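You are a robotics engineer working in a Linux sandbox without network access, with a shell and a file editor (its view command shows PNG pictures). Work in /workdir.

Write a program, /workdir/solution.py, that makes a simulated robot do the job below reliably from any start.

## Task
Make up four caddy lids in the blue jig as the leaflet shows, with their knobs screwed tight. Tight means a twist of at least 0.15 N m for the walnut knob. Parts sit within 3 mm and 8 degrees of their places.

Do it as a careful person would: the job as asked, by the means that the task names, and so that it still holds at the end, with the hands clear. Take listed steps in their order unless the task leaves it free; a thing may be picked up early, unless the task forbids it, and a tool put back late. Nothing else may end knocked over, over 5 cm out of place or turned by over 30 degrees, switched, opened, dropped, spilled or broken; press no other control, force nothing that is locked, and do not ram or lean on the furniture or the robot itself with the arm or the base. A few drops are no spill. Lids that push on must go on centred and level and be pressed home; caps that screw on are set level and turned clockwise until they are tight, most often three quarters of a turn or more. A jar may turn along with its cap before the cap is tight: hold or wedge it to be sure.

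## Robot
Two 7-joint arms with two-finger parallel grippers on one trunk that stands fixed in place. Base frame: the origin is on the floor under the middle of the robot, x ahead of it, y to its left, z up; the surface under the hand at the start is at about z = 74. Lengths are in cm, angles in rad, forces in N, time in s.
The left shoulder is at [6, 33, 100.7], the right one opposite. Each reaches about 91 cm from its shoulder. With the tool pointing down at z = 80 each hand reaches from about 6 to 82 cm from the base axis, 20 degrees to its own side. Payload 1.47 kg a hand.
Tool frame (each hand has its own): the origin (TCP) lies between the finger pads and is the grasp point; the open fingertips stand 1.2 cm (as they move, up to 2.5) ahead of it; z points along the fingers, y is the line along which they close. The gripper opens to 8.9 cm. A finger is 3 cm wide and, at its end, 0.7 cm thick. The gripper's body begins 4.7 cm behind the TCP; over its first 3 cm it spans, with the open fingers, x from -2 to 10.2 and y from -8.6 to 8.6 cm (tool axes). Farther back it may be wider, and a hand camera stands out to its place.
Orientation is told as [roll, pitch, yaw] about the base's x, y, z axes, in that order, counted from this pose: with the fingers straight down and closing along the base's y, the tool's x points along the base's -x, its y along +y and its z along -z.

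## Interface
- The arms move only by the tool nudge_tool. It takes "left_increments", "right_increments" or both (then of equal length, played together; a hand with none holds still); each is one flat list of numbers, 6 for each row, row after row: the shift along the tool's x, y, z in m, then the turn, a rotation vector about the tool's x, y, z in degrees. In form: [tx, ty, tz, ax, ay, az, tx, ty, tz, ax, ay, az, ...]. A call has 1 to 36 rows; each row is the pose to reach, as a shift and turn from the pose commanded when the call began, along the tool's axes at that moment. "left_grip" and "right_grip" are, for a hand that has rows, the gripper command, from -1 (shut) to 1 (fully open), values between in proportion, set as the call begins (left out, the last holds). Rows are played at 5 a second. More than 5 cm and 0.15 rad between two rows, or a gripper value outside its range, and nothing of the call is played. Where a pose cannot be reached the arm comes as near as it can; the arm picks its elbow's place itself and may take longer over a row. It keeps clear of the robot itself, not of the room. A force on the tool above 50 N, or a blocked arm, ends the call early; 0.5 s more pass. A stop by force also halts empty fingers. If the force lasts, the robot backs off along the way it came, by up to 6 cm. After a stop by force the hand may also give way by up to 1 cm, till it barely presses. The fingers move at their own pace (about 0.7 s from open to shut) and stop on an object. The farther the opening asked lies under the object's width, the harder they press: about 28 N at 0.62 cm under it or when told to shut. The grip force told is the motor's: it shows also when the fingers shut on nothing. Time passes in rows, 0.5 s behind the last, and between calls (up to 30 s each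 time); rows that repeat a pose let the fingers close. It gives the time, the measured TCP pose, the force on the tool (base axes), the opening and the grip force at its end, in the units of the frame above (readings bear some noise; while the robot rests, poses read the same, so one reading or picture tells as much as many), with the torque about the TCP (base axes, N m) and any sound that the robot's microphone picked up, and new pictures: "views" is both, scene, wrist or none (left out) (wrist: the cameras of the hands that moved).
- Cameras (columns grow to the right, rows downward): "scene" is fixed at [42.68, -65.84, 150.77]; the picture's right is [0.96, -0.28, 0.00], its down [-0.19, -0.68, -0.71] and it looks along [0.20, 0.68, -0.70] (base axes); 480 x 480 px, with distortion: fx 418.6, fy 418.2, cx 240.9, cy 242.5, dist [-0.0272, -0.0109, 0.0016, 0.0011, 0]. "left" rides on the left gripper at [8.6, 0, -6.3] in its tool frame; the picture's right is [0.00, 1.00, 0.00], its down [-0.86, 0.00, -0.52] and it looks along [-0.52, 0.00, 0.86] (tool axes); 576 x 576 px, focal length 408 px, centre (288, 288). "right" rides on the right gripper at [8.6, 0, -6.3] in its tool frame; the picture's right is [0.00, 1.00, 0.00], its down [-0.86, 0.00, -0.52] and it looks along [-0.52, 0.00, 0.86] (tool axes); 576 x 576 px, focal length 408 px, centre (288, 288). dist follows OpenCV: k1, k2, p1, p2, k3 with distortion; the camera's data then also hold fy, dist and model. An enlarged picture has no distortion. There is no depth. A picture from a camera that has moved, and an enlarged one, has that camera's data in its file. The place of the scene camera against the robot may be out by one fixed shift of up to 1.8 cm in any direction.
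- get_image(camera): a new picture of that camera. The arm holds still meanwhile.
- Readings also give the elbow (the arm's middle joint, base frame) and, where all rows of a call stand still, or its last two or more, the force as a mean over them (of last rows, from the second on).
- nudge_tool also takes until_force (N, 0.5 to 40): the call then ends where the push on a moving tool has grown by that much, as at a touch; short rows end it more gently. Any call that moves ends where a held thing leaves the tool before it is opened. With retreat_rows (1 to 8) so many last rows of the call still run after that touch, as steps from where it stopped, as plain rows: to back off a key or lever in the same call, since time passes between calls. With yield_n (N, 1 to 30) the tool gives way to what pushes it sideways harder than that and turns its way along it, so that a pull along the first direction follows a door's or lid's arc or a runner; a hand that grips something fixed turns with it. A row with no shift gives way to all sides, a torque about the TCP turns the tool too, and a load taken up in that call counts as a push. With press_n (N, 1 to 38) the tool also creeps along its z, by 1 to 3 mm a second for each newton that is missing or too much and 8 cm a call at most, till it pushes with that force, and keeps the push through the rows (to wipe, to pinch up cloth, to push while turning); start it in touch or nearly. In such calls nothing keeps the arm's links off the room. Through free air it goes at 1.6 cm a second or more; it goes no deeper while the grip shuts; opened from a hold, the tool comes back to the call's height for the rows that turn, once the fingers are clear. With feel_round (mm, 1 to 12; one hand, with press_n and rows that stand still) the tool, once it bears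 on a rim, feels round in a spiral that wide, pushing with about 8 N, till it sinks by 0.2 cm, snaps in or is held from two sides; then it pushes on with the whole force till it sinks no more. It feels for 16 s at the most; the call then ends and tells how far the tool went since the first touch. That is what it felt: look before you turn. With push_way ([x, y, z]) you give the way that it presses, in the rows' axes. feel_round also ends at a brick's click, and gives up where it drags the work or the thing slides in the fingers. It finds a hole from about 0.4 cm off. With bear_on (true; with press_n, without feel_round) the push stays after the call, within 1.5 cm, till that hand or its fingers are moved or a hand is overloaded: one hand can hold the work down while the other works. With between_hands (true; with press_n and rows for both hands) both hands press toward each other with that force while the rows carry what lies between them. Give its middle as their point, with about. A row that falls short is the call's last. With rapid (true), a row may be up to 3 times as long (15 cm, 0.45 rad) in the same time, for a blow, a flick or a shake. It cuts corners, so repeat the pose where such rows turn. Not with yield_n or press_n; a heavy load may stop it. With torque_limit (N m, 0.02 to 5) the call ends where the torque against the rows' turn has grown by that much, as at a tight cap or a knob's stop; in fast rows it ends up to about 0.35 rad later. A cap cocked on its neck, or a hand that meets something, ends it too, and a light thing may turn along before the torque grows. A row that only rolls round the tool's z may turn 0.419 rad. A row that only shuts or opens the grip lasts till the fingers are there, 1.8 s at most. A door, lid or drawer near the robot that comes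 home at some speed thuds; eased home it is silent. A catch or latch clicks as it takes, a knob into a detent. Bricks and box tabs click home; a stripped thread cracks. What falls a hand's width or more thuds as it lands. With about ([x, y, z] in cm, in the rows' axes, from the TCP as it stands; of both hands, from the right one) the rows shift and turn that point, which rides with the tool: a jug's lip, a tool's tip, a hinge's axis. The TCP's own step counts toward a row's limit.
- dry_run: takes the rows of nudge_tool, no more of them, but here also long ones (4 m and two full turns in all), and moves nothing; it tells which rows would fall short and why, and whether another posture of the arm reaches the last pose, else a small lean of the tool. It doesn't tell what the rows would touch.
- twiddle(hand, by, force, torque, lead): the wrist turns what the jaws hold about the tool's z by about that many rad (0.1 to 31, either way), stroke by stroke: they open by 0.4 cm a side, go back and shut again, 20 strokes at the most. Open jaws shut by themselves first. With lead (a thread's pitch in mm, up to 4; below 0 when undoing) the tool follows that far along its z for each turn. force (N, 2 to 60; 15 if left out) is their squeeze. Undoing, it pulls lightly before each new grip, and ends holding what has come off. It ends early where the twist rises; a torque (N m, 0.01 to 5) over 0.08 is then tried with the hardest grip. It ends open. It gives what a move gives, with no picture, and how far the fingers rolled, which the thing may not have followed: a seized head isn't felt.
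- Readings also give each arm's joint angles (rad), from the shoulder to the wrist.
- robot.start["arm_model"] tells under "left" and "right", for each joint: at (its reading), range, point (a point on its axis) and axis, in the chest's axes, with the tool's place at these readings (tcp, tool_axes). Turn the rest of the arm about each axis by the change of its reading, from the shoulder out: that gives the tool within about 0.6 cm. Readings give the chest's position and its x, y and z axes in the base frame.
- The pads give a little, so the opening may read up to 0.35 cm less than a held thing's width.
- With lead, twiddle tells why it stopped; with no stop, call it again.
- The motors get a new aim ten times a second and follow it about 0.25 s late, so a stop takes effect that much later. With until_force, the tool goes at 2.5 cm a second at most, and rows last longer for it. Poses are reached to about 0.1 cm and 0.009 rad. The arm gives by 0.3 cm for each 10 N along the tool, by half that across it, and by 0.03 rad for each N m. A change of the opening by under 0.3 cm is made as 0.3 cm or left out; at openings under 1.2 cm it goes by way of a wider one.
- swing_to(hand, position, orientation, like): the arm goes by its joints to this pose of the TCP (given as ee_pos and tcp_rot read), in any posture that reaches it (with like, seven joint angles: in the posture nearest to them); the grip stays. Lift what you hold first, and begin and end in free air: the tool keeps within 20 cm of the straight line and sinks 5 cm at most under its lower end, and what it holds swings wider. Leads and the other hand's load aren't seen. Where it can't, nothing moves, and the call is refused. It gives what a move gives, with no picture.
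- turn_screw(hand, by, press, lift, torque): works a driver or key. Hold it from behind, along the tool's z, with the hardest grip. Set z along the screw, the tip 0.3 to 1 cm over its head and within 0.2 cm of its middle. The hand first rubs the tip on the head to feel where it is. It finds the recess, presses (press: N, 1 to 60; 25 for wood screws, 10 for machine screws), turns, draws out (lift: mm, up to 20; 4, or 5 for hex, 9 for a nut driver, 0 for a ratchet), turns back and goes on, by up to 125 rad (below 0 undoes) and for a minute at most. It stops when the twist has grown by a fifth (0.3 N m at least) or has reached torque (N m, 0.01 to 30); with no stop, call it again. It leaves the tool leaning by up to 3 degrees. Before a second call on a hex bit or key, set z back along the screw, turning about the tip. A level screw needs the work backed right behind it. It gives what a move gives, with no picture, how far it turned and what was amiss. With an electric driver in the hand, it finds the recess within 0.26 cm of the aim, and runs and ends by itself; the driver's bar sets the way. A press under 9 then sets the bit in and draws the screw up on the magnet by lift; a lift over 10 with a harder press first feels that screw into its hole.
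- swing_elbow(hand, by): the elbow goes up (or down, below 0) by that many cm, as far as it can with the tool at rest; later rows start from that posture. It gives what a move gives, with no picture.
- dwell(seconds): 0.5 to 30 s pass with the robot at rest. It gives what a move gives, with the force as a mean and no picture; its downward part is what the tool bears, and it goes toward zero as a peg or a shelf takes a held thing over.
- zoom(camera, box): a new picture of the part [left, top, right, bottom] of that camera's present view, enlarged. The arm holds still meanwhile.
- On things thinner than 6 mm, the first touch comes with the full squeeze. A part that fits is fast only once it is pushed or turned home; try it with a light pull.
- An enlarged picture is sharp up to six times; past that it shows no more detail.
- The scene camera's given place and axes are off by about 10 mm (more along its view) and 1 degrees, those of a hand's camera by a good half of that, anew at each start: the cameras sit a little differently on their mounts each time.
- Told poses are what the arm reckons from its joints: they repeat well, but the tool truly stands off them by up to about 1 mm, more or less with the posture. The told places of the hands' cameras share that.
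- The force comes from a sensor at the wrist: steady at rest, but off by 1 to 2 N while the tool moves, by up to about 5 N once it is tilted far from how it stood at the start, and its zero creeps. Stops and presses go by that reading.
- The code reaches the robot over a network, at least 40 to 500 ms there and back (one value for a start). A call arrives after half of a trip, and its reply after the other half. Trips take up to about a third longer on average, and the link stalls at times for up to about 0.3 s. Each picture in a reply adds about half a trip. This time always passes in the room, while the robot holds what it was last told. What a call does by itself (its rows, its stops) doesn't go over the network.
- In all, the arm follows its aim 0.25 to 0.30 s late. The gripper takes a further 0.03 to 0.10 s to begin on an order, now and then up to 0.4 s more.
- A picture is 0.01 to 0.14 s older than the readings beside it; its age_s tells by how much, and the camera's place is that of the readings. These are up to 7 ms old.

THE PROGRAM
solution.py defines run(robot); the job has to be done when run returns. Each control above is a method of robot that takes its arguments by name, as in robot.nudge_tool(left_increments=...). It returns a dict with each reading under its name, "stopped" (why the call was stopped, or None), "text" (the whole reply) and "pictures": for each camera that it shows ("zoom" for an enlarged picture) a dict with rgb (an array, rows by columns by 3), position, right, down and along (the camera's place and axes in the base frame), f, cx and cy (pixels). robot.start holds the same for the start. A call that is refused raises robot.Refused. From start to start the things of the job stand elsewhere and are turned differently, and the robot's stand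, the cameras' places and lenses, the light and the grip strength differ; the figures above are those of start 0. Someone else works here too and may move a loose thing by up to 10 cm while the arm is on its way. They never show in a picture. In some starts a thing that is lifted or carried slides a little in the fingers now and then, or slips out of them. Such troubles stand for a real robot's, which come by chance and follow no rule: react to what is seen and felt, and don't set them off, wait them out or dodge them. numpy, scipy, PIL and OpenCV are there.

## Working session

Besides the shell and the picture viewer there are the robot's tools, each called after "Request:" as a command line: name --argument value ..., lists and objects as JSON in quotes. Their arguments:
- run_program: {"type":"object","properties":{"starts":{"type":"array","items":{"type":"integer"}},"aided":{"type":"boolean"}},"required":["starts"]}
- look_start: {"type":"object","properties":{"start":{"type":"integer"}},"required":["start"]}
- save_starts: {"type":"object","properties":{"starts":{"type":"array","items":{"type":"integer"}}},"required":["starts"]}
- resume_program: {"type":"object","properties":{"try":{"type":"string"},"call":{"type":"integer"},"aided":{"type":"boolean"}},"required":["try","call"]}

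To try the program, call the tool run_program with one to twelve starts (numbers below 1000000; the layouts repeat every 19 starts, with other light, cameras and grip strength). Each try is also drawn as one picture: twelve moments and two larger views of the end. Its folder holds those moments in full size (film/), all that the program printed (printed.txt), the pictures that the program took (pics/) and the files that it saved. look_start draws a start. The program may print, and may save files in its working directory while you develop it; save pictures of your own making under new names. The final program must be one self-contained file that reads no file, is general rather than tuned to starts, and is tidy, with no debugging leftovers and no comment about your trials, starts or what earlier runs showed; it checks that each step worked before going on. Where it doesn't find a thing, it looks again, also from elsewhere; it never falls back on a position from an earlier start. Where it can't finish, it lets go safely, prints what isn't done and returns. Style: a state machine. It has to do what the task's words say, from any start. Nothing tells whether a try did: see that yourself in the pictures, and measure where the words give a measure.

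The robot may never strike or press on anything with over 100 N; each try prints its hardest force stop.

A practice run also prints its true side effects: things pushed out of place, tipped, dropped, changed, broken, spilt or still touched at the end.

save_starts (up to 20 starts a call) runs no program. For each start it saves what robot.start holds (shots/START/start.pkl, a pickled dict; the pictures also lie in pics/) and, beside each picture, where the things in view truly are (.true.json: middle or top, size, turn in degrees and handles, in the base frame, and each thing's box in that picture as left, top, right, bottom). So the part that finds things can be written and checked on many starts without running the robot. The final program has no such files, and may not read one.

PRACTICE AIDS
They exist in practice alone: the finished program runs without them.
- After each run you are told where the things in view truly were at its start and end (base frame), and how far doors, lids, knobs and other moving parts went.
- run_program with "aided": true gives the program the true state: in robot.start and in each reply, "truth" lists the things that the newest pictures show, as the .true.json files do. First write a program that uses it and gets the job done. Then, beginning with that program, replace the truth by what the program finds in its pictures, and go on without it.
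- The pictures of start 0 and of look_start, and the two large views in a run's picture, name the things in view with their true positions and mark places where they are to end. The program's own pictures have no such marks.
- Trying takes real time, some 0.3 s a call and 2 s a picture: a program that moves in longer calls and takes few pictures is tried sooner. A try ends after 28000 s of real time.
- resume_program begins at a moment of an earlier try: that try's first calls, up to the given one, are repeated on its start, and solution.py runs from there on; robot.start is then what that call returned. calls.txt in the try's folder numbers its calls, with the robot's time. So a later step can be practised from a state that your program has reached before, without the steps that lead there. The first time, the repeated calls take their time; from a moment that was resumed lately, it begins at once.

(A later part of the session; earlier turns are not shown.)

```bash
cd /workdir && cat src/10_head.py src/20_shapes.py
```

```text
"""Makes up four caddy lids in the blue jig: cores, seals, bamboo tops, then knobs screwed tight.

Lengths are in cm and angles in rad, in the robot's base frame unless a name says otherwise.
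"""
from dataclasses import dataclass, replace
from functools import cached_property
from itertools import combinations, product
from operator import attrgetter, itemgetter

import cv2
import numpy as np
from scipy.optimize import least_squares, linear_sum_assignment
from scipy.spatial.transform import Rotation

TABLE = 74.0
UP = np.array([0.0, 0.0, 1.0])
QUARTER = np.pi / 2


# ---------------------------------------------------------------- poses

def wrap(angle, period=2 * np.pi):
    return (angle + period / 2) % period - period / 2


def turn(vector):
    return Rotation.from_rotvec(vector).as_matrix()


def turn_vector(matrix):
    return Rotation.from_matrix(matrix).as_rotvec()


def unit(vectors):
    return vectors / (np.linalg.norm(vectors, axis=-1, keepdims=True) + 1e-9)


class Pose:
    """A rigid placement; the columns of rot are its axes."""

    def __init__(self, pos=(0, 0, 0), rot=None):
        self.pos = np.array(pos, float)
        self.rot = np.eye(3) if rot is None else np.array(rot, float)

    @staticmethod
    def level(pos, yaw=0.0):
        return Pose(pos, turn(UP * yaw))

    @staticmethod
    def tool(pos, yaw, pitch=0.0, roll=0.0):
        """A hand pointing down and turned by yaw. Its closing line slopes by roll; pitch lifts the camera's side."""
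        return Pose(pos, turn(UP * yaw) @ turn([roll, 0, 0]) @ turn([0, pitch + np.pi, 0]))

    def __matmul__(self, other):
        if isinstance(other, Pose):
            return Pose(self.pos + self.rot @ other.pos, self.rot @ other.rot)
        return np.asarray(other) @ self.rot.T + self.pos

    def inverse(self):
        return Pose(-self.rot.T @ self.pos, self.rot.T)

    def shifted(self, shift):
        return Pose(self.pos + shift, self.rot)

    def nudged(self, step):
        """Shifted and turned along its own axes by the six numbers of step."""
        return self @ Pose(step[:3], turn(np.array(step[3:], float)))

    def spun(self, angle, centre):
        """Turned about the plumb line through centre."""
        spin = turn(UP * angle)
        return Pose(centre + spin @ (self.pos - centre), spin @ self.rot)

    def backed(self, distance):
        """Drawn back along its own z."""
        return self.shifted(-distance * self.rot[:, 2])

    def at_height(self, z):
        return Pose([*self.pos[:2], z], self.rot)

    @property
    def yaw(self):
        return np.arctan2(-self.rot[0, 1], self.rot[1, 1])

    @property
    def tilt(self):
        return np.arccos(np.clip(self.rot[2, 2], -1, 1))


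class Setback(Exception):
    """A step did not work out."""


def apart(a, b):
    """Horizontal distance between two poses."""
    return np.linalg.norm((a.pos - b.pos)[:2])


# ---------------------------------------------------------------- shapes

def polygon(sides, half, z):
    """Corners, anticlockwise, of a square of that half width or of a circle of that radius."""
    angles = (np.arange(sides) + 0.5) * 2 * np.pi / sides
    radius = half * np.sqrt(2) if sides == 4 else half
    return np.column_stack([radius * np.cos(angles), radius * np.sin(angles), np.full(sides, z)])


def edge_samples(start, end, face_a, face_b, sharp, spacing=0.6):
    """Rows of point, direction, the normals of the two faces, and whether a crease shows."""
    count = max(1, round(np.linalg.norm(end - start) / spacing))
    return [np.r_[start + (end - start) * (k + 0.5) / count, unit(end - start), face_a, face_b, sharp]
            for k in range(count)]


class Solid:
    """A convex stack of rings, each given as (half width, height)."""

    def __init__(self, sides, *rings):
        self.rings = np.array([polygon(sides, *ring) for ring in rings])
        following = np.roll(self.rings, -1, axis=1)
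        walls = unit(np.cross(following[:-1] - self.rings[:-1], self.rings[1:] - self.rings[:-1]))
        faces = np.concatenate([np.tile(-UP, (1, sides, 1)), walls, np.tile(UP, (1, sides, 1))])
        self.normals = faces.reshape(-1, 3)
        self.offsets = (faces * np.concatenate([self.rings[:1], self.rings])).sum(2).ravel()
        self.samples = []
        for i, k in product(range(len(rings)), range(sides)):
            top = i == len(rings) - 1
            self.samples += edge_samples(self.rings[i, k], following[i, k], faces[i, k], faces[i + 1, k],
                                         top or i == 0 or sides == 4)
            if not top and rings[i + 1][1] - rings[i][1] > 0.3:
                self.samples += edge_samples(self.rings[i, k], self.rings[i + 1, k], walls[i, k - 1],
                                             walls[i, k], False, spacing=0.35)

    def hides(self, points, eye):
        gap = self.offsets - points @ self.normals.T
        rate = (eye - points) @ self.normals.T
        crossing = gap / np.where(np.abs(rate) < 1e-9, 1e-9, rate)
        enters = np.where(rate < 0, crossing, 0).max(1)
        leaves = np.where(rate >= 0, crossing, 1).min(1)
        return leaves - enters > 0.002


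class Shape:
    """The edges of a thing in its own frame. holes are rims on its upper face, hollows on its underside."""
    signed = False

    def __init__(self, *solids, holes=(), hollows=()):
        self.solids, self.holes = solids, holes
        samples = [row for solid in solids for row in solid.samples]
        for rims, face in ((holes, UP), (hollows, -UP)):
            for rim in rims:
                for start, end in zip(rim, np.roll(rim, -1, axis=0)):
                    samples += edge_samples(start, end, face, face, True)
        self.samples = np.array(samples)
        self.corners = np.concatenate([solid.rings.reshape(-1, 3) for solid in solids])

    def edges(self, eye):
        """Points and directions of the edges that show from eye."""
        points = self.samples[:, :3]
        first = ((eye - points) * self.samples[:, 6:9]).sum(1) > 0
        second = ((eye - points) * self.samples[:, 9:12]).sum(1) > 0
        shows = (first ^ second) | (first & (self.samples[:, 12] > 0))
        for solid in self.solids:
            shows[shows] = ~solid.hides(points[shows], eye)
        return points[shows], self.samples[shows, 3:6]


class JigShape:
    """The outlines of the jig's blue body; its origin is at the height of the pockets' floor."""
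    signed = True
    FLOOR, DEPTH, CHAMFER = 0.8, 0.7, 0.12
    BODY, PLATE, LABEL, POCKET = (8.53, 8.53), (9.0, 11.5), (0.81, 2.51), (2.265, 2.265)
    POCKETS = np.array([(x, y, 0.0) for x, y in product((4.8, -4.8), (4.8, -4.8))])
    PALE_PATCHES = [np.array(list(product((-x, x), ys, zs))) for x, ys, zs in (
        (9.2, (8.5, 11.7), (-0.8, 0)), (9.2, (-8.5, -11.7), (-0.8, 0)), (0.95, (-2.65, 2.65), (0.7, 0.75)))]

    def __init__(self):
        body, label = self.outline((0, 0, 0), self.BODY, 1, 15), self.outline((0, 0, 0), self.LABEL, -1, 7)
        pockets = [row for centre in self.POCKETS for row in self.outline(centre, self.POCKET, -1, 7)]
        self.points, self.outward = np.array(body + label + pockets).transpose(1, 0, 2)
        self.on_body, self.on_label, _ = np.repeat(np.eye(3, dtype=bool), (len(body), len(label), len(pockets)), 1)

    @staticmethod
    def outline(centre, halves, sign, count):
        rows = []
        for axis, side, share in product((0, 1), (1, -1), np.linspace(-0.75, 0.75, count)):
            normal, along = np.eye(3)[axis] * side, np.eye(3)[1 - axis]
            rows.append((centre + normal * halves[axis] + along * halves[1 - axis] * share, normal * sign))
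        return rows

    def edges(self, eye):
        """Where the blue ends as seen from eye; the blue lies to the left of each direction."""
        faces_eye = ((eye - self.points) * self.outward).sum(1) > 0
        heights = np.where(self.on_label, self.DEPTH + 0.03, np.where(faces_eye, 0, self.DEPTH - self.CHAMFER))
        shows = ~(self.on_body & faces_eye & (self.outward[:, 0] != 0))
        return (self.points + np.outer(heights, UP))[shows], np.cross(UP, self.outward)[shows]

    def pattern(self, yaw, cell):
        """A top view, 1 on the blue and 0 elsewhere, with NaN outside the jig's surroundings."""
        steps = np.arange(-round(15 / cell), round(15 / cell) + 1) * cell
        x, y = np.meshgrid(steps, steps, indexing="ij")
        local = np.abs(np.dstack([x, y]) @ turn(UP * yaw)[:2, :2])
        blue = (local < self.BODY).all(2) & ~(local < self.LABEL).all(2)
        blue &= ~(np.abs(local - self.POCKETS[0, :2]) < self.POCKET).all(2)
        return np.where((local < np.add(self.BODY, 1.5)).all(2), blue, np.nan)


JIG = JigShape()


def core_solids(z):
    """Base, step and stud of a core whose underside is at z."""
    return (Solid(4, (2.2, z + 0.08), (2.2, z + 1.38)), Solid(4, (1.8, z + 1.38), (1.8, z + 2.1), (1.66, z + 2.29)),
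            Solid(8, (0.3, z + 2.29), (0.3, z + 3.58), (0.21, z + 3.7)))


@dataclass(frozen=True)
class Grip:
    """Two opposite faces that the fingers can close on. The frame's y runs through their middles."""
    frame: Pose
    width: float
    halves: tuple       # the faces' half sizes along the frame's x and z
    cost: float = 0.0


def side_grips(count, width, half, low, high):
    return [Grip(Pose.level(UP * (low + high) / 2, yaw), width, (half, (high - low) / 2))
            for yaw in np.arange(count) * 2 * np.pi / count]


@dataclass(frozen=True, eq=False)
class Kind:
    """A kind of part. Its frame's origin is the middle of its underside, and heights count from there."""
    name: str
    shape: Shape        # on its own
    seated: Shape       # as it shows on the parts that went in before it
    grips: list         # the usual one first
    body: float         # height without the stud
    height: float       # height with the stud
    seat: float         # how far over the pocket's floor it comes to rest
    lead_in: float      # how far over its seat it may first touch
    hover: float        # how far back from its seat it lets the camera see past it
    tip_height: float   # the fingertips' lowest point
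    squeeze: float      # how far under its width the fingers are asked to go
    topple: float       # the greatest tilt from which it surely settles upright
    square: bool = True

    @property
    def width(self):
        return self.grips[0].width

    @property
    def middle(self):
        return UP * self.body / 2


CORE_SHAPE = Shape(*core_solids(0))
RING, LID = Solid(4, (2.55, 0), (2.55, 0.5)), Solid(4, (2.8, 0), (2.8, 1.2))
KNOB_SHAPE = Shape(Solid(24, (0.87, 0), (0.87, 0.4)), Solid(24, (0.87, 0.4), (1.3, 0.85), (1.3, 2.2), (1.03, 2.6)))
WALL_GRIPS = [Grip(Pose.level(UP * 0.25, yaw) @ Pose((0, side * 2.2, 0)), 0.7, (0.6, 0.25), cost=1.5)
              for yaw, side in product(np.arange(4) * QUARTER, (1, -1))]
END_GRIPS = [Grip(Pose(UP * 1.3, turn([side * QUARTER, 0, 0])), 2.6, (0.6, 0.6), cost=1.0) for side in (1, -1)]

CORE = Kind("core", CORE_SHAPE, CORE_SHAPE, side_grips(4, 4.4, 2.2, 0.08, 1.38),
            body=2.3, height=3.7, seat=0.0, lead_in=0.7, hover=7.0, tip_height=0.8, squeeze=1.6, topple=0.9)
SEAL = Kind("seal", Shape(RING, holes=[polygon(4, 1.845, 0.5)]), Shape(RING, core_solids(-1.4)[2]),
            side_grips(4, 5.1, 2.55, 0, 0.5) + WALL_GRIPS,
            body=0.5, height=0.5, seat=1.4, lead_in=0.9, hover=6.0, tip_height=-0.4, squeeze=0.7, topple=1.0)
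TOP = Kind("top", Shape(LID, holes=[polygon(12, 0.4, 1.2)], hollows=[polygon(4, 1.85, 0)]),
           Shape(LID, core_solids(-1.9)[2]), side_grips(4, 5.6, 2.8, 0, 1.2),
           body=1.2, height=1.2, seat=1.9, lead_in=1.8, hover=6.0, tip_height=0.25, squeeze=1.2, topple=1.0)
KNOB = Kind("knob", KNOB_SHAPE, KNOB_SHAPE, side_grips(24, 2.6, 0.5, 0.85, 2.2) + END_GRIPS,
            body=2.6, height=2.6, seat=3.63, lead_in=0.2, hover=3.5, tip_height=0.5, squeeze=2.6, topple=0.3,
            square=False)
KINDS = (CORE, SEAL, TOP, KNOB)
RAILS = 1.5          # height of the rails on which the seals are laid out
THREAD = 0.53        # how far a knob sinks from the thread's start till it is tight
PITCH = 0.1          # how far it sinks in one turn
```

```bash
cd /workdir && cat src/30_view.py src/35_find.py
```

```text
# ---------------------------------------------------------------- pictures

class Grid:
    """Cells on a level plane in front of the robot; rows run along x and columns along y."""

    def __init__(self, cell):
        self.cell = cell
        self.corner = np.array([12.0, -85.0])
        self.x, self.y = np.meshgrid(np.arange(12, 115, cell), np.arange(-85, 85, cell), indexing="ij")

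    def points(self, z):
        return np.dstack([self.x, self.y, np.full_like(self.x, z)])

    def place(self, index):
        return self.corner + np.asarray(index) * self.cell

    def read(self, image, points):
        index = np.rint((points[..., :2] - self.corner) / self.cell).astype(int)
        return image[np.clip(index[..., 0], 0, image.shape[0] - 1), np.clip(index[..., 1], 0, image.shape[1] - 1)]

    def round(self, point, radius):
        return np.hypot(self.x - point[0], self.y - point[1]) < radius

    def disc(self, radius, hole=0.0):
        steps = np.arange(-round(radius / self.cell), round(radius / self.cell) + 1) * self.cell
        distance = np.hypot(*np.meshgrid(steps, steps))
        return ((distance <= radius) & (distance >= hole)).astype(np.uint8)


GRID = Grid(0.3)


class View:
    """A picture with its camera. mount corrects the camera's told place; bench is the table's colour."""
    DIRECTIONS = 8

    def __init__(self, picture, mount=np.zeros(6), bench=None):
        self.rgb = picture["rgb"].astype(np.float32)
        self.focal = picture["f"]
        self.centre = np.array([picture["cx"], picture["cy"]]) - 0.5
        self.told = Pose(picture["position"], np.column_stack([picture[k] for k in ("right", "down", "along")]))
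        self.camera = self.told.nudged(mount)
        self.bench = bench
        self.clear = np.zeros(self.rgb.shape[:2], np.uint8)
        self.clear[3:-3, 3:-3] = 1
        self.strengths = {}

    def project(self, points, camera=None):
        local = (camera or self.camera).inverse() @ points
        return local[..., :2] / np.maximum(local[..., 2:], 0.5) * self.focal + self.centre

    def index(self, pixels):
        pixels = np.clip(np.rint(pixels), 0, np.array(self.clear.shape[::-1]) - 1).astype(int)
        return pixels[..., 1], pixels[..., 0]

    def shows(self, points):
        return self.clear[self.index(self.project(points))] > 0

    def commands(self, points):
        """Whether the camera looks down on the points steeply enough to make out parts there."""
        offset = self.camera.pos - points
        return np.linalg.norm(offset[..., :2], axis=-1) < 1.7 * offset[..., 2]

    def pixels_per_cm(self, point):
        return self.focal / max((self.camera.inverse() @ point)[2], 1.0)

    def outline(self, points):
        """A mask of the convex hull of these points."""
        hull = cv2.convexHull(np.rint(np.clip(self.project(points), -5000, 5000)).astype(np.int32))
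        return cv2.fillConvexPoly(np.zeros_like(self.clear), hull, 1)

    def blank(self, points):
        """Leaves out of all searches what lies behind the hull of these points."""
        self.clear[self.outline(points) > 0] = 0
        self.strengths.clear()

    def from_above(self, image, z):
        """The image laid out on GRID at height z, and which cells the picture shows."""
        pixels = self.project(GRID.points(z))
        return image[self.index(pixels)], self.clear[self.index(pixels)] > 0

    @cached_property
    def ground(self):
        """For each pixel, the point at the table's height that it looks at."""
        rows, columns = np.indices(self.clear.shape)
        rays = np.dstack([(np.dstack([columns, rows]) - self.centre) / self.focal, np.ones_like(rows)])
        rays = rays @ self.camera.rot.T
        return self.camera.pos + rays * (TABLE - self.camera.pos[2]) / np.minimum(rays[..., 2:], -0.05)

    @cached_property
    def smooth(self):
        return cv2.GaussianBlur(self.rgb, (0, 0), 0.9)

    @cached_property
    def tones(self):
        """Redness, blueness and lightness of each pixel, as logarithms."""
        red, green, blue = cv2.split(np.log(cv2.GaussianBlur(self.rgb, (0, 0), 1.3) + 8))
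        return np.dstack([red - green, blue - green, green])

    @cached_property
    def colours(self):
        """Masks of the colours of the things, told apart by how they differ from the table."""
        red, blue, light = cv2.split(self.tones - self.bench)
        table = (np.abs(red) < 0.045) & (np.abs(blue) < 0.06) & (light > -1.3)
        if table.mean() > 0.05:
            light = light - np.median(light[table])
        return {"table": table,
                "core": (light < -0.3) & (blue > 0.035) & (np.abs(red - 0.07) < 0.065) & (blue - red < 0.13),
                "seal": (light > 0.2) & (np.abs(red - 0.06) < 0.08) & (np.abs(blue - 0.06) < 0.08),
                "top": (red > 0.12) & (red - blue > 0.28) & (light > -0.12),
                "knob": (red > 0.115) & (blue > -0.11) & (light < -0.2)}

    def colour_share(self, kind, pose):
        """How much of the outline of a part at this pose has its colour; NaN if the picture cannot tell."""
        corners = pose @ kind.shape.corners
        if not (self.shows(corners).all() and self.commands(pose.pos)):
            return np.nan
        return self.colours[kind.name][self.outline(corners) > 0].mean()

    def strength(self, slack):
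        """For each direction, how plain an edge across it lies within slack pixels: 0 to 1."""
        if slack not in self.strengths:
            if slack == 0:
                log = np.log(self.smooth + 12)
                gx, gy = (cv2.Sobel(log, cv2.CV_32F, *order) / 8 for order in ((1, 0), (0, 1)))
                xx, xy, yy = (gx * gx).mean(2), (gx * gy).mean(2), (gy * gy).mean(2)
                angles = np.arange(self.DIRECTIONS, dtype=np.float32) * np.pi / self.DIRECTIONS
                rates = np.array([np.sqrt(np.abs(c * c * xx + 2 * c * s * xy + s * s * yy))
                                  for c, s in zip(np.cos(angles), np.sin(angles))])
                excess = np.maximum(rates - np.roll(rates, self.DIRECTIONS // 2, axis=0) - 0.005, 0)
                self.strengths[0] = excess / (excess + 0.04) * self.clear
            else:
                disc = cv2.getStructuringElement(cv2.MORPH_ELLIPSE, (2 * slack + 1,) * 2)
                self.strengths[slack] = np.array([cv2.dilate(layer, disc) for layer in self.strength(0)])
        return self.strengths[slack]

    def model_edges(self, shape, pose):
        """The shape's edge points in its own frame, their pixels, and the edges' normals in the picture."""
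        points, directions = shape.edges(pose.inverse() @ self.camera.pos)
        pixels = self.project(pose @ points)
        along = unit(self.project(pose @ (points + 0.05 * directions)) - pixels)
        return points, pixels, along[:, ::-1] * (-1, 1)

    def search(self, shape, poses, shifts, slack):
        """The pose, among all poses with all shifts, whose edges the picture bears out best."""
        strength = self.strength(int(np.clip(round(slack * self.pixels_per_cm(poses[0].pos)), 1, 6)))
        best, best_score = poses[0], -1.0
        for pose in poses:
            points, _, normals = self.model_edges(shape, pose)
            layers = np.rint(np.arctan2(normals[:, 1], normals[:, 0]) / np.pi * self.DIRECTIONS).astype(int)
            rows, columns = self.index(self.project((pose @ points)[None] + shifts[:, None]))
            scores = strength[layers % self.DIRECTIONS, rows, columns].sum(1)
            scores = scores / (0.7 * self.clear[rows, columns].sum(1) + 0.3 * len(points))
            if scores.max() > best_score:
                best, best_score = pose.shifted(shifts[scores.argmax()]), scores.max()
        return best

    def find_edges(self, shape, pose, reach):
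        """The picture's edges within reach pixels of the shape's, and how many were looked for."""
        points, pixels, normals = self.model_edges(shape, pose)
        seen = self.clear[self.index(pixels)] > 0
        points, pixels, normals = points[seen], pixels[seen], normals[seen]
        if not seen.any():
            return points, pixels, normals, 0
        steps = np.arange(-reach - 1, reach + 1.1, 0.5)
        profiles = 0
        for aside in (-1.5, 0, 1.5):
            line = (pixels + aside * normals[:, ::-1] * (-1, 1))[:, None] + steps[:, None] * normals[:, None]
            profiles = profiles + cv2.remap(self.smooth, line.astype(np.float32), None, cv2.INTER_CUBIC) / 3
        slopes = np.gradient(profiles, 0.5, axis=1)
        slopes = slopes[..., 0] if shape.signed else np.sqrt((slopes ** 2).mean(2))
        contrast = slopes / (profiles.mean(2) + 12)
        peaks = (slopes[:, 1:-1] >= slopes[:, :-2]) & (slopes[:, 1:-1] > slopes[:, 2:])
        merit = peaks * (slopes if shape.signed else np.sqrt(np.abs(contrast)))[:, 1:-1]
        at = (merit * np.exp(-0.5 * (steps[1:-1] / reach) ** 2)).argmax(1) + 1
        each = np.arange(len(at))
        before, peak, after = (slopes[each, at + k] for k in (-1, 0, 1))
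        offsets = steps[at] + 0.25 * np.clip((after - before) / (2 * peak - before - after + 1e-6), -1, 1)
        found = peaks[each, at - 1] & (contrast[each, at] > 0.025) & (peak > 1.2)
        return points[found], (pixels + offsets[:, None] * normals)[found], normals[found], len(points)


def fit(views, shape, pose, spread, reaches=None):
    """Draws the pose to the pictures' edges; spread is how far each of its six numbers may stray.

    Returns the pose and the share of the shape's edges that the pictures bear out.
    """
    step, stiffness = np.zeros(6), 1 / np.square(spread)
    for reach in reaches or (max(4, 0.2 * views[0].pixels_per_cm(pose.pos)), 3.5, 2.5, 2):
        edges = [view.find_edges(shape, pose.nudged(step), reach) for view in views]

        def misses(trial):
            moved = pose.nudged(trial)
            return np.concatenate([((view.project(moved @ points) - pixels) * normals).sum(1)
                                   for view, (points, pixels, normals, _) in zip(views, edges)])

        if len(misses(step)) < 12:
            return pose, 0.0
        for _ in range(4):
            miss = misses(step)
            slope = np.column_stack([misses(step + d) - miss for d in np.eye(6) * 1e-4]) / 1e-4
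            weighted = slope.T / (1 + (miss / (0.3 * reach)) ** 2)
            step = step - np.linalg.solve(weighted @ slope + np.diag(stiffness), weighted @ miss + stiffness * step)
    return pose.nudged(step), (np.abs(misses(step)) < 1.2).sum() / sum(sought for *_, sought in edges)


def lattice(reach, step, axes=np.eye(3)[:2]):
    """Shifts that fill a square or cube along the given axes."""
    steps = np.arange(-round(reach / step), round(reach / step) + 1) * step
    return np.array(list(product(steps, repeat=len(axes)))) @ axes


def find_jig(view, yaws):
    """A rough pose of the jig from the blue in one picture, and how well the blue matches: 0 to 1."""
    z = TABLE + JIG.FLOOR
    blue, seen = view.from_above(view.tones[..., 1] - view.tones[..., 0] > 0.33, z + JIG.DEPTH)
    blue, other = (blue & seen).astype(np.float32), (~blue & seen).astype(np.float32)
    best = (None, 0.0)
    for yaw in yaws:
        pattern = JIG.pattern(yaw, GRID.cell)
        inside, outside = (np.float32(pattern == value) for value in (1, 0))
        match = (cv2.filter2D(blue - other, -1, inside / inside.sum(), borderType=cv2.BORDER_CONSTANT)
                 + cv2.filter2D(other - 2 * blue, -1, outside / outside.sum(), borderType=cv2.BORDER_CONSTANT)) / 2
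        if match.max() > best[1]:
            place = GRID.place(np.unravel_index(match.argmax(), match.shape))
            best = (Pose.level([*place, z], yaw), match.max())
    return best


def sight_jig(view, rough):
    """The jig's pose in the camera's frame, found without trusting the camera's mount; None if it does not show."""
    tries = []
    for along in (0, 1.2, -1.2, 2.4, -2.4):
        view.camera = view.told.nudged(np.r_[0, 0, along, 0, 0, 0])
        tries.append((*find_jig(view, [rough.yaw]), view.camera))
    pose, match, view.camera = max(tries, key=lambda found: found[1])
    if match < 0.5 or apart(pose, rough) > 5:
        return None
    pose, _ = fit([view], JIG, pose, (2, 2, 2, 0.03, 0.03, 0.1), reaches=(12, 8, 5, 3, 2))
    pose, support = fit([view], JIG, pose, (2, 2, 2, 0.1, 0.1, 0.1), reaches=(2, 2))
    return view.camera.inverse() @ pose if support > 0.7 else None


def calibrate(sightings, rough):
    """The camera's mount and the jig's pose that agree best with pairs of told camera and sighted jig."""
    def placed(x):
        return Pose.level([x[6], x[7], TABLE + JIG.FLOOR + x[8]], x[9])

    def misses(x):
        gaps = [placed(x).inverse() @ told.nudged(x[:6]) @ sighted for told, sighted in sightings]
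        each = [np.r_[gap.pos, turn_vector(gap.rot)] / (0.05, 0.05, 0.05, 0.004, 0.004, 0.002) for gap in gaps]
        return np.concatenate(each + [x[:6] / (0.5, 0.5, 1, 0.01, 0.01, 0.01), [x[8] / 0.08]])

    best = least_squares(misses, np.r_[np.zeros(6), rough.pos[:2], 0, rough.yaw], loss="soft_l1", f_scale=2,
                         x_scale="jac").x
    return best[:6], placed(best)


def share(mask, kernel):
    """For each cell, how much of the kernel round it the mask fills."""
    return cv2.filter2D(np.float32(mask), -1, kernel / kernel.sum())


def peaks(match, least, spacing):
    """Yields the best cells of match in turn, spacing cm apart, down to the value least."""
    for _ in range(10):
        index = np.unravel_index(match.argmax(), match.shape)
        if match[index] < least:
            return
        cv2.circle(match, (int(index[1]), int(index[0])), round(spacing / GRID.cell), 0, -1)
        yield index


def pin_down(view, kind, rough, reach):
    """The pose of a level part that lies within reach of rough, at any turn, and the picture's support for it."""
    turns = np.radians(np.arange(0, 90, 6)) if kind.square else [0]
    spread = (0.5, 0.5, 0.08, 0.004, 0.004, 0.1 if kind.square else 1e-4)
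    poses = [Pose.level(rough, yaw) for yaw in turns]
    starts = [view.search(kind.shape, poses, lattice(within, 0.15), 0.12) for within in (0.3 * reach, reach)]
    return max((fit([view], kind.shape, start, spread) for start in starts), key=itemgetter(1))


def find_parts(view, kind, floor):
    """Poses of the parts of this kind that the picture shows standing at about the height floor."""
    z, half = floor + 0.7 * kind.body, kind.width / 2
    colour, seen = view.from_above(view.colours[kind.name], z)
    colour &= seen
    around = GRID.disc(1.5 * half + 1.6, 1.5 * half + 0.7)
    match = share(colour, GRID.disc(half + 0.3, 1.9)) / 0.7 - 2 * share(colour, GRID.disc(1.4)) if kind is SEAL \
        else share(colour, GRID.disc(0.9 * half))
    match -= 1.5 * share(colour, around)
    match[~view.commands(GRID.points(z))] = 0
    table = view.from_above(view.colours["table"], z)[0]
    alone = share(table | ~seen, around)
    if kind is SEAL:
        match[(share(table, GRID.disc(1.2)) > 0.5) != (floor == TABLE)] = 0
    found = []
    for index in peaks(match, 0.4, 1.6 * half):
        pose, support = pin_down(view, kind, [*GRID.place(index), floor], 0.9)
        if view.shows(pose @ kind.shape.corners).mean() > 0.7 and support > (0.78 if alone[index] < 0.7 else 0.62):
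            found.append(pose)
    return found


def find_held(view, kind, expected):
    """The pose of a part between the fingers, which may have slid along them, and the support for it."""
    poses = [expected.nudged([0, 0, 0, 0, pitch, 0]) for pitch in np.radians(np.arange(-20, 21, 4))]
    pose = view.search(kind.shape, poses, lattice(1.0, 0.08, expected.rot.T[[0, 2]]), 0.08)
    spread = (0.3, 0.15, 0.3, 0.01, 0.1, 0.02 if kind.square else 1e-4)
    return max((fit([view], kind.shape, start, spread) for start in (expected, pose)), key=itemgetter(1))


def find_seated(view, kind, expected, play):
    """The pose of a part in the jig, within about play of where it belongs, and the support for it."""
    pose = view.search(kind.seated, [expected], lattice(play, 0.06), 0.08)
    spread = (0.3, 0.3, play / 3, play / 30, play / 30, 0.05 if kind.square else 1e-4)
    return fit([view], kind.seated, pose, spread)


def find_clues(views, evidence, kind):
    """Points at which the pictures agree on a patch of the kind's colour that nothing known accounts for."""
    half = kind.width / 2
    heights = TABLE + np.arange(0.5, 5.6) if len(views) > 1 else [TABLE + 1.3]
    matches = []
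    for z in heights:
        match, count = 0, 0
        for view, speaks in zip(views, evidence):
            colour, seen = view.from_above(speaks > 0.5, z)
            seen &= view.commands(GRID.points(z))
            colour &= seen
            match = match + share(colour, GRID.disc(1.15 * half)) - share(colour, GRID.disc(2.2 * half, 1.5 * half))
            count = count + seen
        matches.append(match / np.maximum(count, 0.7 * len(views)))
    levels = np.argmax(matches, axis=0)
    return [np.r_[GRID.place(index), heights[levels[index]]]
            for index in peaks(np.max(matches, axis=0), 0.1 if kind is SEAL else 0.2, 1.5 * half)]


class Window:
    """The evidence of one picture round a point, against which silhouettes are tried at several shifts."""
    PIXELS, HALF, PLAY = 5, 27, 16      # per cm; half the size of a silhouette; how far it may be shifted

    def __init__(self, view, evidence, point, shifts):
        self.view, self.origin, self.scale = view, view.project(point), self.PIXELS / view.pixels_per_cm(point)
        corner = self.HALF + self.PLAY - self.scale * self.origin
        self.evidence = cv2.warpAffine(cv2.GaussianBlur(evidence, (0, 0), 0.4 / self.scale),
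                                       np.column_stack([self.scale * np.eye(2), corner]),
                                       (2 * (self.HALF + self.PLAY) + 1,) * 2)
        self.offsets = self.PLAY + np.clip(np.rint(self.place(point + shifts)).astype(int), -self.PLAY, self.PLAY)

    def place(self, points):
        return (self.view.project(points) - self.origin) * self.scale

    def scores(self, shape, pose):
        """For each shift, the evidence that the shape's silhouette covers, in square cm."""
        silhouette = np.zeros((2 * self.HALF + 1,) * 2, np.float32)
        solids = [(solid.rings.reshape(-1, 3), 1) for solid in shape.solids[:2]]
        for points, value in solids + [(rim, 0) for rim in shape.holes]:
            hull = cv2.convexHull(np.rint(16 * (self.place(pose @ points) + self.HALF)).astype(np.int32))
            cv2.fillConvexPoly(silhouette, hull, value, shift=4)
        covered = cv2.matchTemplate(self.evidence, silhouette, cv2.TM_CCORR)
        return covered[self.offsets[:, 1], self.offsets[:, 0]] / self.PIXELS ** 2


def attitudes(kind):
    """Yields, for each way that the part's axis may point, its turns about that axis."""
    spins = np.radians(np.arange(0, 90, 15)) if kind.square else [0]
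    for tilt in np.radians(np.arange(0, 91 if kind is SEAL else 181, 15)):
        for heading in np.linspace(0, 2 * np.pi, max(1, round(24 * np.sin(tilt))), endpoint=False):
            yield [turn(UP * heading) @ turn([0, tilt, 0]) @ turn(UP * (spin - heading * kind.square))
                   for spin in spins]


def match_silhouettes(views, evidence, kind, point):
    """Rough poses of a part near a point, one for each way that its axis may point, the likeliest first."""
    shifts = lattice(1.5, 0.25, np.eye(3))
    windows = [Window(view, speaks, point, shifts) for view, speaks in zip(views, evidence)]

    def placed(rot):
        pose = Pose(point - rot @ kind.middle, rot)
        scores = sum(window.scores(kind.shape, pose) for window in windows)
        scores[(pose @ kind.shape.corners)[:, 2].min() + shifts[:, 2] < TABLE - 0.6] = -np.inf
        return -scores.max(), pose.shifted(shifts[scores.argmax()])

    best = [min(map(placed, rots), key=itemgetter(0)) for rots in attitudes(kind)]
    return [pose for _, pose in sorted(best, key=itemgetter(0))]


def find_astray(views, evidence, kind, point):
    """The pose of a part that lies in any attitude about a point, and how well it accounts for the pictures."""
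    def fitted(rough):
        spread = (0.5, 0.5, 0.5, 0.2, 0.2, 0.2 if kind.square else 1e-4)
        pose, _ = fit(views, kind.shape, rough, spread, reaches=(8, 6, 4, 3, 2))
        cover = np.mean([Window(view, speaks, pose @ kind.middle, np.zeros((1, 3))).scores(kind.shape, pose)
                         for view, speaks in zip(views, evidence)])
        edges = [view.find_edges(kind.shape, pose, 1.5) for view in views]
        borne = np.mean([len(points) - 0.4 * sought for points, _, _, sought in edges])
        return pose, cover / kind.width ** 2 + 2 * borne / len(kind.shape.samples)

    for _ in range(3):
        poses = match_silhouettes(views, evidence, kind, point)
        shift = poses[0] @ kind.middle - point
        point = point + shift
        if np.abs(shift).max() < 0.8:
            break
    return max(map(fitted, poses[:30]), key=itemgetter(1))


def find_rise(view, resting):
    """How far a top has been lifted from where it rested."""
    pose = view.search(TOP.shape, [resting.shifted(UP * 0.2)], lattice(0.35, 0.05, np.eye(3)), 0.05)
    pose, _ = fit([view], TOP.shape, pose, (0.3, 0.3, 0.3, 0.02, 0.02, 0.03))
    return pose.pos[2] - resting.pos[2]
```

```bash
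cd /workdir && cat src/40_arm.py src/50_bench.py
```

```text
# ---------------------------------------------------------------- arms

OPEN = 8.9
SWING_LIMIT = np.radians(18)
LOOK = Pose([8.6, 0, -6.3], np.array([[0, 1, 0], [-0.856, 0, -0.517], [-0.517, 0, 0.856]]).T)
WRIST = np.array([(x, y, z) for x, z in ((-11.5, -22.5), (-7.6, -20)) for y in (-4, 0, 4)])


def fingertip(opening):
    """How far the fingertips stand ahead of the TCP."""
    return np.interp(opening, (0, 2.6, 4.4, 5.6, 7.0, OPEN), (2.46, 2.52, 2.4, 2.22, 1.92, 1.24))


def finger_points(opening, sections):
    """Points over both fingers, from sections of (half width, depth outward of the pad, way behind the tip)."""
    return np.array([(share * half, side * (opening / 2 + depth), fingertip(opening) - back)
                     for half, depth, back in sections for share in np.linspace(-1, 1, 5) for side in (1, -1)])


def hand_points(opening):
    """Points over the fingers, and a little outside the gripper's body and the camera, that may meet something."""
    fingers = finger_points(opening, ((1.2, 0, 0), (1.2, 0.7, 0), (1.4, 0, 0.8), (1.4, 1.0, 0.8), (1.5, 0, 1.6),
                                      (1.5, 1.3, 1.6), (1.5, 1.7, 2.6), (1.5, 2.0, 3.5), (1.7, 3.1, 5.1),
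                                      (2, 4.2, 6.8)))
    ribs = ((2.4, 3, -4.4), (-2.4, 3, -4.4), (-5.7, 2, -7.7), (-5.7, 2, -12.8), (-4.4, 3, -19), (0, 5.8, -17),
            (6.5, 2, -4.4), (8.5, 2, -4.4), (10.6, 2, -4.4), (10.6, 2, -9))
    return np.concatenate([fingers, [(x, side * half, z) for x, half, z in ribs for side in (-1, 0, 1)]])


def grasp(kind, part, yaw, pitch):
    """The tool's pose at which the pads bear on the middle of a level part in the usual way."""
    hand, grip = Pose.tool((0, 0, 0), yaw, pitch), kind.grips[0]
    pad = hand @ np.array([(x, 0, fingertip(kind.width) - back)
                           for x in np.linspace(-1.2, 1.2, 13) for back in np.arange(0, 3, 0.1)])
    rise = max(kind.tip_height, TABLE + 0.1 - part.pos[2]) - pad[:, 2].min()
    bearing = pad[np.abs(pad[:, 2] + rise - grip.frame.pos[2]) < grip.halves[1]]
    return hand.shifted(part.pos + [*-bearing[:, :2].mean(0), rise])


class Arm:
    """One arm with its hand camera. It keeps track of the commanded pose, from which all rows count."""

    def __init__(self, robot, side):
        self.robot, self.side = robot, side
        self.sign = 1 if side == "left" else -1
        self.model = robot.start["arm_model"][side]
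        joints = np.array(self.model["point"]) + robot.start["chest position"]
        self.shoulder = joints[1]
        self.span = np.linalg.norm(joints[3] - joints[1]) + np.linalg.norm(joints[4] - joints[3])
        self.reply = robot.start
        self.aim = self.pose
        wrist = self.pose.inverse() @ joints[4]
        self.wrist_back, self.wrist_aside = -wrist[2], np.linalg.norm(wrist[:2])
        self.mount, self.bench, self.jig = np.zeros(6), None, None

    def read(self, name):
        return np.array(self.reply[f"{self.side}_{name}"])

    @property
    def pose(self):
        return Pose(self.read("ee_pos"),
                    Rotation.from_euler("xyz", self.read("tcp_rot")).as_matrix() @ turn([0, np.pi, 0]))

    @property
    def opening(self):
        return float(self.read("width"))

    def bearing(self, pos):
        return np.arctan2(*(pos - self.shoulder)[1::-1])

    def swing(self, pose):
        """How far the wrist is wound from its stop, at which the camera faces the shoulder: 0 to 2 pi."""
        return (self.sign * (pose.yaw - self.bearing(pose.pos))) % (2 * np.pi)

    def slack(self, pose):
        """How much of the arm's length is left over at this pose."""
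        shoulder = pose.inverse() @ self.shoulder
        return self.span - np.hypot(np.linalg.norm(shoulder[:2]) - self.wrist_aside, shoulder[2] + self.wrist_back)

    def reaches(self, pose, slack=0.5):
        return self.slack(pose) > slack and abs(self.swing(pose) - np.pi) < np.pi - SWING_LIMIT

    def drawn_in(self, pose, slack=0.8):
        """The pose, brought as far toward the shoulder as it takes to reach it."""
        inward = unit((self.shoulder - pose.pos) * (1, 1, 0))
        for _ in range(200):
            if self.slack(pose) > slack:
                break
            pose = pose.shifted(0.25 * inward)
        return pose

    def path(self, start, goal, step):
        """Poses along a straight line; the hand turns the way that stays clear of the wrist's stop."""
        spin = wrap(goal.yaw - start.yaw)
        if abs(spin) > 0.2 or apart(start, goal) > 5:
            wound = self.read("joint angles")[6] + np.pi if start is self.aim else np.pi
            wound += wrap(self.swing(start) - wound)
            spin = self.sign * (self.swing(goal) - wound) + self.bearing(goal.pos) - self.bearing(start.pos)
        lean = turn_vector((turn(UP * spin) @ start.rot).T @ goal.rot)
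        count = int(np.ceil(max(1, np.linalg.norm(goal.pos - start.pos) / step,
                                np.hypot(spin, np.linalg.norm(lean)) / 0.13)))
        return [Pose(start.pos + (goal.pos - start.pos) * t, turn(UP * spin * t) @ start.rot @ turn(lean * t))
                for t in np.arange(1, count + 1) / count]

    def rows(self, poses):
        steps = [self.aim.inverse() @ pose for pose in poses]
        return {f"{self.side}_increments":
                [float(x) for step in steps for x in (*step.pos / 100, *np.degrees(turn_vector(step.rot)))]}

    def play(self, poses, opening=None, **options):
        """Plays the poses as rows. Returns why the arm stopped early, or None."""
        if opening is not None:
            options[f"{self.side}_grip"] = float(np.clip(2 * opening / OPEN - 1, -1, 1))
        for first in range(0, len(poses), 36):
            rows = poses[first:first + 36]
            self.reply = self.robot.nudge_tool(**self.rows(rows), **options)
            miss = rows[-1].inverse() @ self.pose
            astray = np.linalg.norm(miss.pos) > 0.35 or miss.tilt > 0.03 or abs(miss.yaw) > 0.03
            if self.reply["stopped"] or astray:
                self.aim = self.pose
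                return self.reply["stopped"] or "the arm fell short"
            self.aim = rows[-1].nudged(0.2 * np.r_[miss.pos, turn_vector(miss.rot)])
        return None

    def go(self, goal, step=4.0, **options):
        return self.play(self.path(self.aim, goal, step), **options)

    def can_play(self, poses):
        some = poses[::-1][::int(np.ceil(len(poses) / 36))][::-1]
        return "would fall short" not in self.robot.dry_run(**self.rows(some))["text"]

    def grip(self, opening):
        """Moves the fingers and waits until they rest."""
        for _ in range(3):
            before = self.opening
            self.play([self.aim] * 2, opening)
            if abs(self.opening - opening) < 0.2 or abs(self.opening - before) < 0.05 or self.pressing:
                break

    def feel_round(self, force):
        """Presses the held part down and feels in a small spiral for its way in."""
        down = self.aim.rot.T @ -UP
        self.reply = self.robot.nudge_tool(**self.rows([self.aim] * 3), press_n=force, feel_round=4,
                                           push_way=down.tolist())
        self.aim = self.pose

    @property
    def pressing(self):
        """Whether the fingers press on something."""
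        return float(self.read("grip_force")) > 8 and self.opening > 0.3

    def easy_posture(self, pose):
        """Joint angles with the elbow up, roughly those of this pose."""
        offset = pose.pos + UP * self.wrist_back - self.shoulder
        out = np.linalg.norm(offset[:2]) - self.wrist_aside
        bend = np.arccos(np.clip(np.hypot(out, offset[2]) / self.span, 0, 1))
        shoulder, elbow = np.arctan2(out, offset[2]) - bend - 0.25, 2 * bend + 0.4
        return [float(q) for q in (-self.sign * self.bearing(pose.pos), shoulder, 0, elbow, 0,
                                   np.pi - shoulder - elbow, self.swing(pose) - np.pi)]

    def swing_to(self, goal):
        rot = Rotation.from_matrix(goal.rot @ turn([0, np.pi, 0])).as_euler("xyz")
        self.reply = self.robot.swing_to(hand=self.side, position=goal.pos.tolist(), orientation=rot.tolist(),
                                         like=self.easy_posture(goal))
        self.aim = self.pose
        return self.reply["stopped"]

    def look(self):
        """A new picture, with the fingers blanked out."""
        view = View(self.robot.get_image(camera=self.side)["pictures"][self.side], self.mount, self.bench)
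        sections = ((1.2, -0.05, -0.25), (1.2, 0.9, -0.25), (1.6, -0.05, 1), (1.6, 1.6, 1), (1.6, -0.05, 6), (2.2, 5, 5))
        fingers = finger_points(self.opening, sections)
        for side in (1, -1):
            view.blank(self.pose @ fingers[fingers[:, 1] * side > 0])
        return view


# ---------------------------------------------------------------- the table

STEEP = 4       # a gap above something counts so many times a gap beside it, as heights are known better


@dataclass(eq=False)
class Part:
    kind: Kind
    pose: Pose
    detail: float = 0.0     # pixels per cm of the picture that gave the pose
    astray: bool = False    # it does not stand level on the table or on the rails
    pocket: int = None      # for a knob that stands on a stud, that stud's pocket


def box(pose, half_x, half_y, top):
    return (*pose.pos[:2], pose.yaw, half_x, half_y, top)


def part_boxes(kind, pose):
    """Upright boxes round the solids of a part."""
    rows = []
    for solid in kind.shape.solids:
        corners = Pose.level((0, 0, 0), -pose.yaw) @ (pose @ solid.rings.reshape(-1, 3))
        low, high = corners.min(0), corners.max(0)
        middle = Pose.level((0, 0, 0), pose.yaw) @ Pose((low + high) / 2)
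        rows.append(box(middle, *(high - low)[:2] / 2, high[2]))
    return rows


def box_gaps(points, boxes):
    """Distances from each point to each box; boxes stand on the table."""
    x, y, yaw, half_x, half_y, top = np.transpose(boxes)
    dx, dy, cos, sin = points[:, :1] - x, points[:, 1:2] - y, np.cos(yaw), np.sin(yaw)
    beyond = np.array([np.abs(cos * dx + sin * dy) - half_x, np.abs(cos * dy - sin * dx) - half_y,
                       STEEP * (points[:, 2:] - top)])
    return np.linalg.norm(np.maximum(beyond, 0), axis=0)


def room(points, boxes):
    """How near the points come to the table or to a box."""
    return min(box_gaps(points, boxes).min(), STEEP * (points[:, 2].min() - TABLE))


def seat_of(jig, pocket, kind):
    return jig @ Pose(JIG.POCKETS[pocket] + UP * kind.seat)


def sits(kind, pose, seat):
    """Whether a part at this pose counts as lying at that seat."""
    off = seat.inverse() @ pose
    if kind is KNOB:
        return apart(pose, seat) < 0.5 and abs(off.pos[2]) < 0.9 and off.tilt < 0.3
    return np.linalg.norm(off.pos) < 0.3 and off.tilt < 0.07 and abs(wrap(off.yaw, QUARTER)) < 0.1


def table_colour(views, jig):
    """The tones of the table, taken from a band round the jig."""
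    local = np.abs(jig.inverse() @ GRID.points(TABLE))[..., :2]
    band = (local < np.add(JIG.PLATE, 8)).all(2) & (local > np.add(JIG.PLATE, 1.5)).any(2)
    laid_out = [view.from_above(view.tones, TABLE) for view in views]
    return np.median(np.concatenate([tones[band & seen] for tones, seen in laid_out]), axis=0)


class Bench:
    """What is known of the table: the loose parts, what the pockets hold, and what stands in the way."""

    def __init__(self, jig):
        self.jig = jig
        self.loose = []
        self.stacks = [0] * len(JIG.POCKETS)
        self.rails = []
        self.rail_yaw = None
        self.bare, self.low, self.surface = np.zeros((3, *GRID.x.shape), bool)
        self.from_leaflet = self.from_others = np.full(GRID.x.shape, np.inf)
        self.low |= GRID.round(jig.pos, np.hypot(*JIG.PLATE) + 1)

    @property
    def due(self):
        """The kind of part that is to go in next, or None once all are in."""
        return (*KINDS, None)[min(self.stacks)]

    def open_pockets(self, kind):
        return [pocket for pocket, count in enumerate(self.stacks) if count == KINDS.index(kind)]

    def parts(self, kind):
        return [part for part in self.loose if part.kind is kind]

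    def missing(self):
        """Whether a part that is due is neither in the jig nor known on the table."""
        return self.due is not None and len(self.parts(self.due)) < len(self.open_pockets(self.due))

    def seated(self, jig, but=None):
        """The kind and pose of the parts in the jig, save those of one pocket."""
        return [(kind, seat_of(jig, pocket, kind))
                for pocket, count in enumerate(self.stacks) if pocket != but for kind in KINDS[:count]]

    def standing(self, without=None):
        """The kind and pose of every part whose place is known, save one."""
        return [(part.kind, part.pose) for part in self.loose if part is not without] + self.seated(self.jig)

    # -------- pictures

    def hide_stacks(self, view, jig, but=None):
        for kind, pose in self.seated(jig, but):
            view.blank(pose @ (kind.shape.corners * 1.05))

    def evidence(self, view):
        """For each pixel, how much it speaks for or against a part that is due and not yet known: -1 to 1."""
        alike, hidden = ~GRID.read(self.surface, view.ground), np.zeros_like(view.clear)
        for kind, pose in self.standing():
            outline = view.outline(pose @ (kind.shape.corners * 1.06 - UP * 0.05))
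            hidden |= outline
            alike |= (outline > 0) & (kind is self.due)
        if self.due is SEAL:
            for patch in JIG.PALE_PATCHES:
                alike |= view.outline(self.jig @ patch) > 0
        return np.float32(np.where(view.colours[self.due.name], ~alike, 0.6 * hidden - 1) * view.clear)

    def note_table(self, view):
        """Adds the bare table that the picture shows. Whatever large thing hides the rest counts as tall."""
        table, seen = view.from_above(view.colours["table"], TABLE)
        self.bare |= cv2.morphologyEx(np.uint8(table & seen), cv2.MORPH_OPEN, GRID.disc(0.9)) > 0
        unknown = np.uint8(~(self.bare | self.low))
        tall = (cv2.morphologyEx(unknown, cv2.MORPH_OPEN, GRID.disc(4.5))
                | cv2.morphologyEx(unknown, cv2.MORPH_OPEN, np.ones_like(GRID.disc(4.2))))
        self.surface = tall == 0
        tall &= np.maximum.accumulate(self.surface, axis=0)
        behind_jig = np.abs(GRID.y - self.jig.pos[1]) < 30
        self.from_leaflet, self.from_others = (cv2.distanceTransform(1 - tall * part, cv2.DIST_L2, 5) * GRID.cell
                                               for part in (behind_jig, ~behind_jig))

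    def note_parts(self, view, kind):
        """Brings the list of loose parts up to date with the picture. Returns those that it shows."""
        shown = []
        for floor in (TABLE + RAILS, TABLE) if kind is SEAL else (TABLE,):
            for pose in find_parts(view, kind, floor):
                seen = Part(kind, pose, view.pixels_per_cm(pose.pos))
                part = next((part for part in self.parts(kind) if apart(pose, part.pose) < 0.8 * kind.width), seen)
                if part.astray or part in shown:
                    continue
                if part is seen:
                    self.loose.append(part)
                elif seen.detail > 0.8 * part.detail or apart(pose, part.pose) > 0.8:
                    part.pose, part.detail = pose, seen.detail
                shown.append(part)
        for part in self.parts(kind):
            if part not in shown and not part.astray and view.colour_share(kind, part.pose) < 0.1:
                self.loose.remove(part)
        if kind is SEAL:
            self.note_rails()
        return shown

    def note_rails(self):
        """The seals lie in pairs on two rails, and closer together along a rail than across."""
        poses = [part.pose for part in self.parts(SEAL) if part.pose.pos[2] > TABLE + RAILS / 2 and not part.astray]
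        if len(poses) >= 3 and self.rail_yaw is None:
            first, second = min(combinations(poses, 2), key=lambda pair: apart(*pair))
            self.rail_yaw = np.arctan2(*(second.pos - first.pos)[1::-1])
        for pose in poses:
            self.low |= GRID.round(pose.pos, 6)
        if self.rail_yaw is not None:
            self.rails = [rail for rail in self.rails if all(apart(rail, pose) > 3 for pose in poses)]
            self.rails += [Pose.level(pose.pos, self.rail_yaw) for pose in poses]

    def recount(self, views):
        """Strikes from the stacks those parts of whose colour none of the pictures shows anything."""
        for pocket in range(len(self.stacks)):
            for kind in KINDS[:self.stacks[pocket]][::-1]:
                if not all(view.colour_share(kind, seat_of(self.jig, pocket, kind)) < 0.05 for view in views):
                    break
                self.stacks[pocket] -= 1

    # -------- room

    def tall_gap(self, points):
        """How near the points come to anything tall. The leaflet leans back; the rest counts as upright."""
        lean = 0.5 * np.maximum(points[..., 2:] - TABLE - 1.5, 0) * (1, 0, 0)
        return min(GRID.read(self.from_others, points).min(), GRID.read(self.from_leaflet, points - lean).min())

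    def boxes(self, without=None):
        """Everything low that stands on the table, save one part."""
        floor = TABLE + JIG.FLOOR
        rows = [box(self.jig, *JIG.PLATE, floor + 0.2), box(self.jig, *JIG.BODY, floor + JIG.DEPTH)]
        for rail in self.rails:
            rows += [box(rail, 4.2, 1.6, TABLE + RAILS), box(rail, 4.2, 4.6, TABLE + 0.4)]
        return np.array(rows + [row for kind, pose in self.standing(without) for row in part_boxes(kind, pose)])

    def clear_height(self):
        """A height at which a part may be carried over everything low."""
        return max(self.boxes()[:, 5].max(), TABLE + CORE.height) + 1.1

    def free_spots(self, near, count=6):
        """Some places on the bare table with room for a part and the fingers, as near to a point as may be."""
        solid = cv2.morphologyEx(np.uint8(self.bare), cv2.MORPH_CLOSE, GRID.disc(1.5))
        points = GRID.points(TABLE)[::6, ::6][cv2.erode(solid, GRID.disc(6))[::6, ::6] > 0]
        points = points[box_gaps(points, self.boxes()).min(1) > 6.5]
        spots = []
        while len(points) and len(spots) < count:
            spots.append(points[np.linalg.norm(points - near, axis=1).argmin()])
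            points = points[np.linalg.norm(points - spots[-1], axis=1) > 6]
        return spots
```

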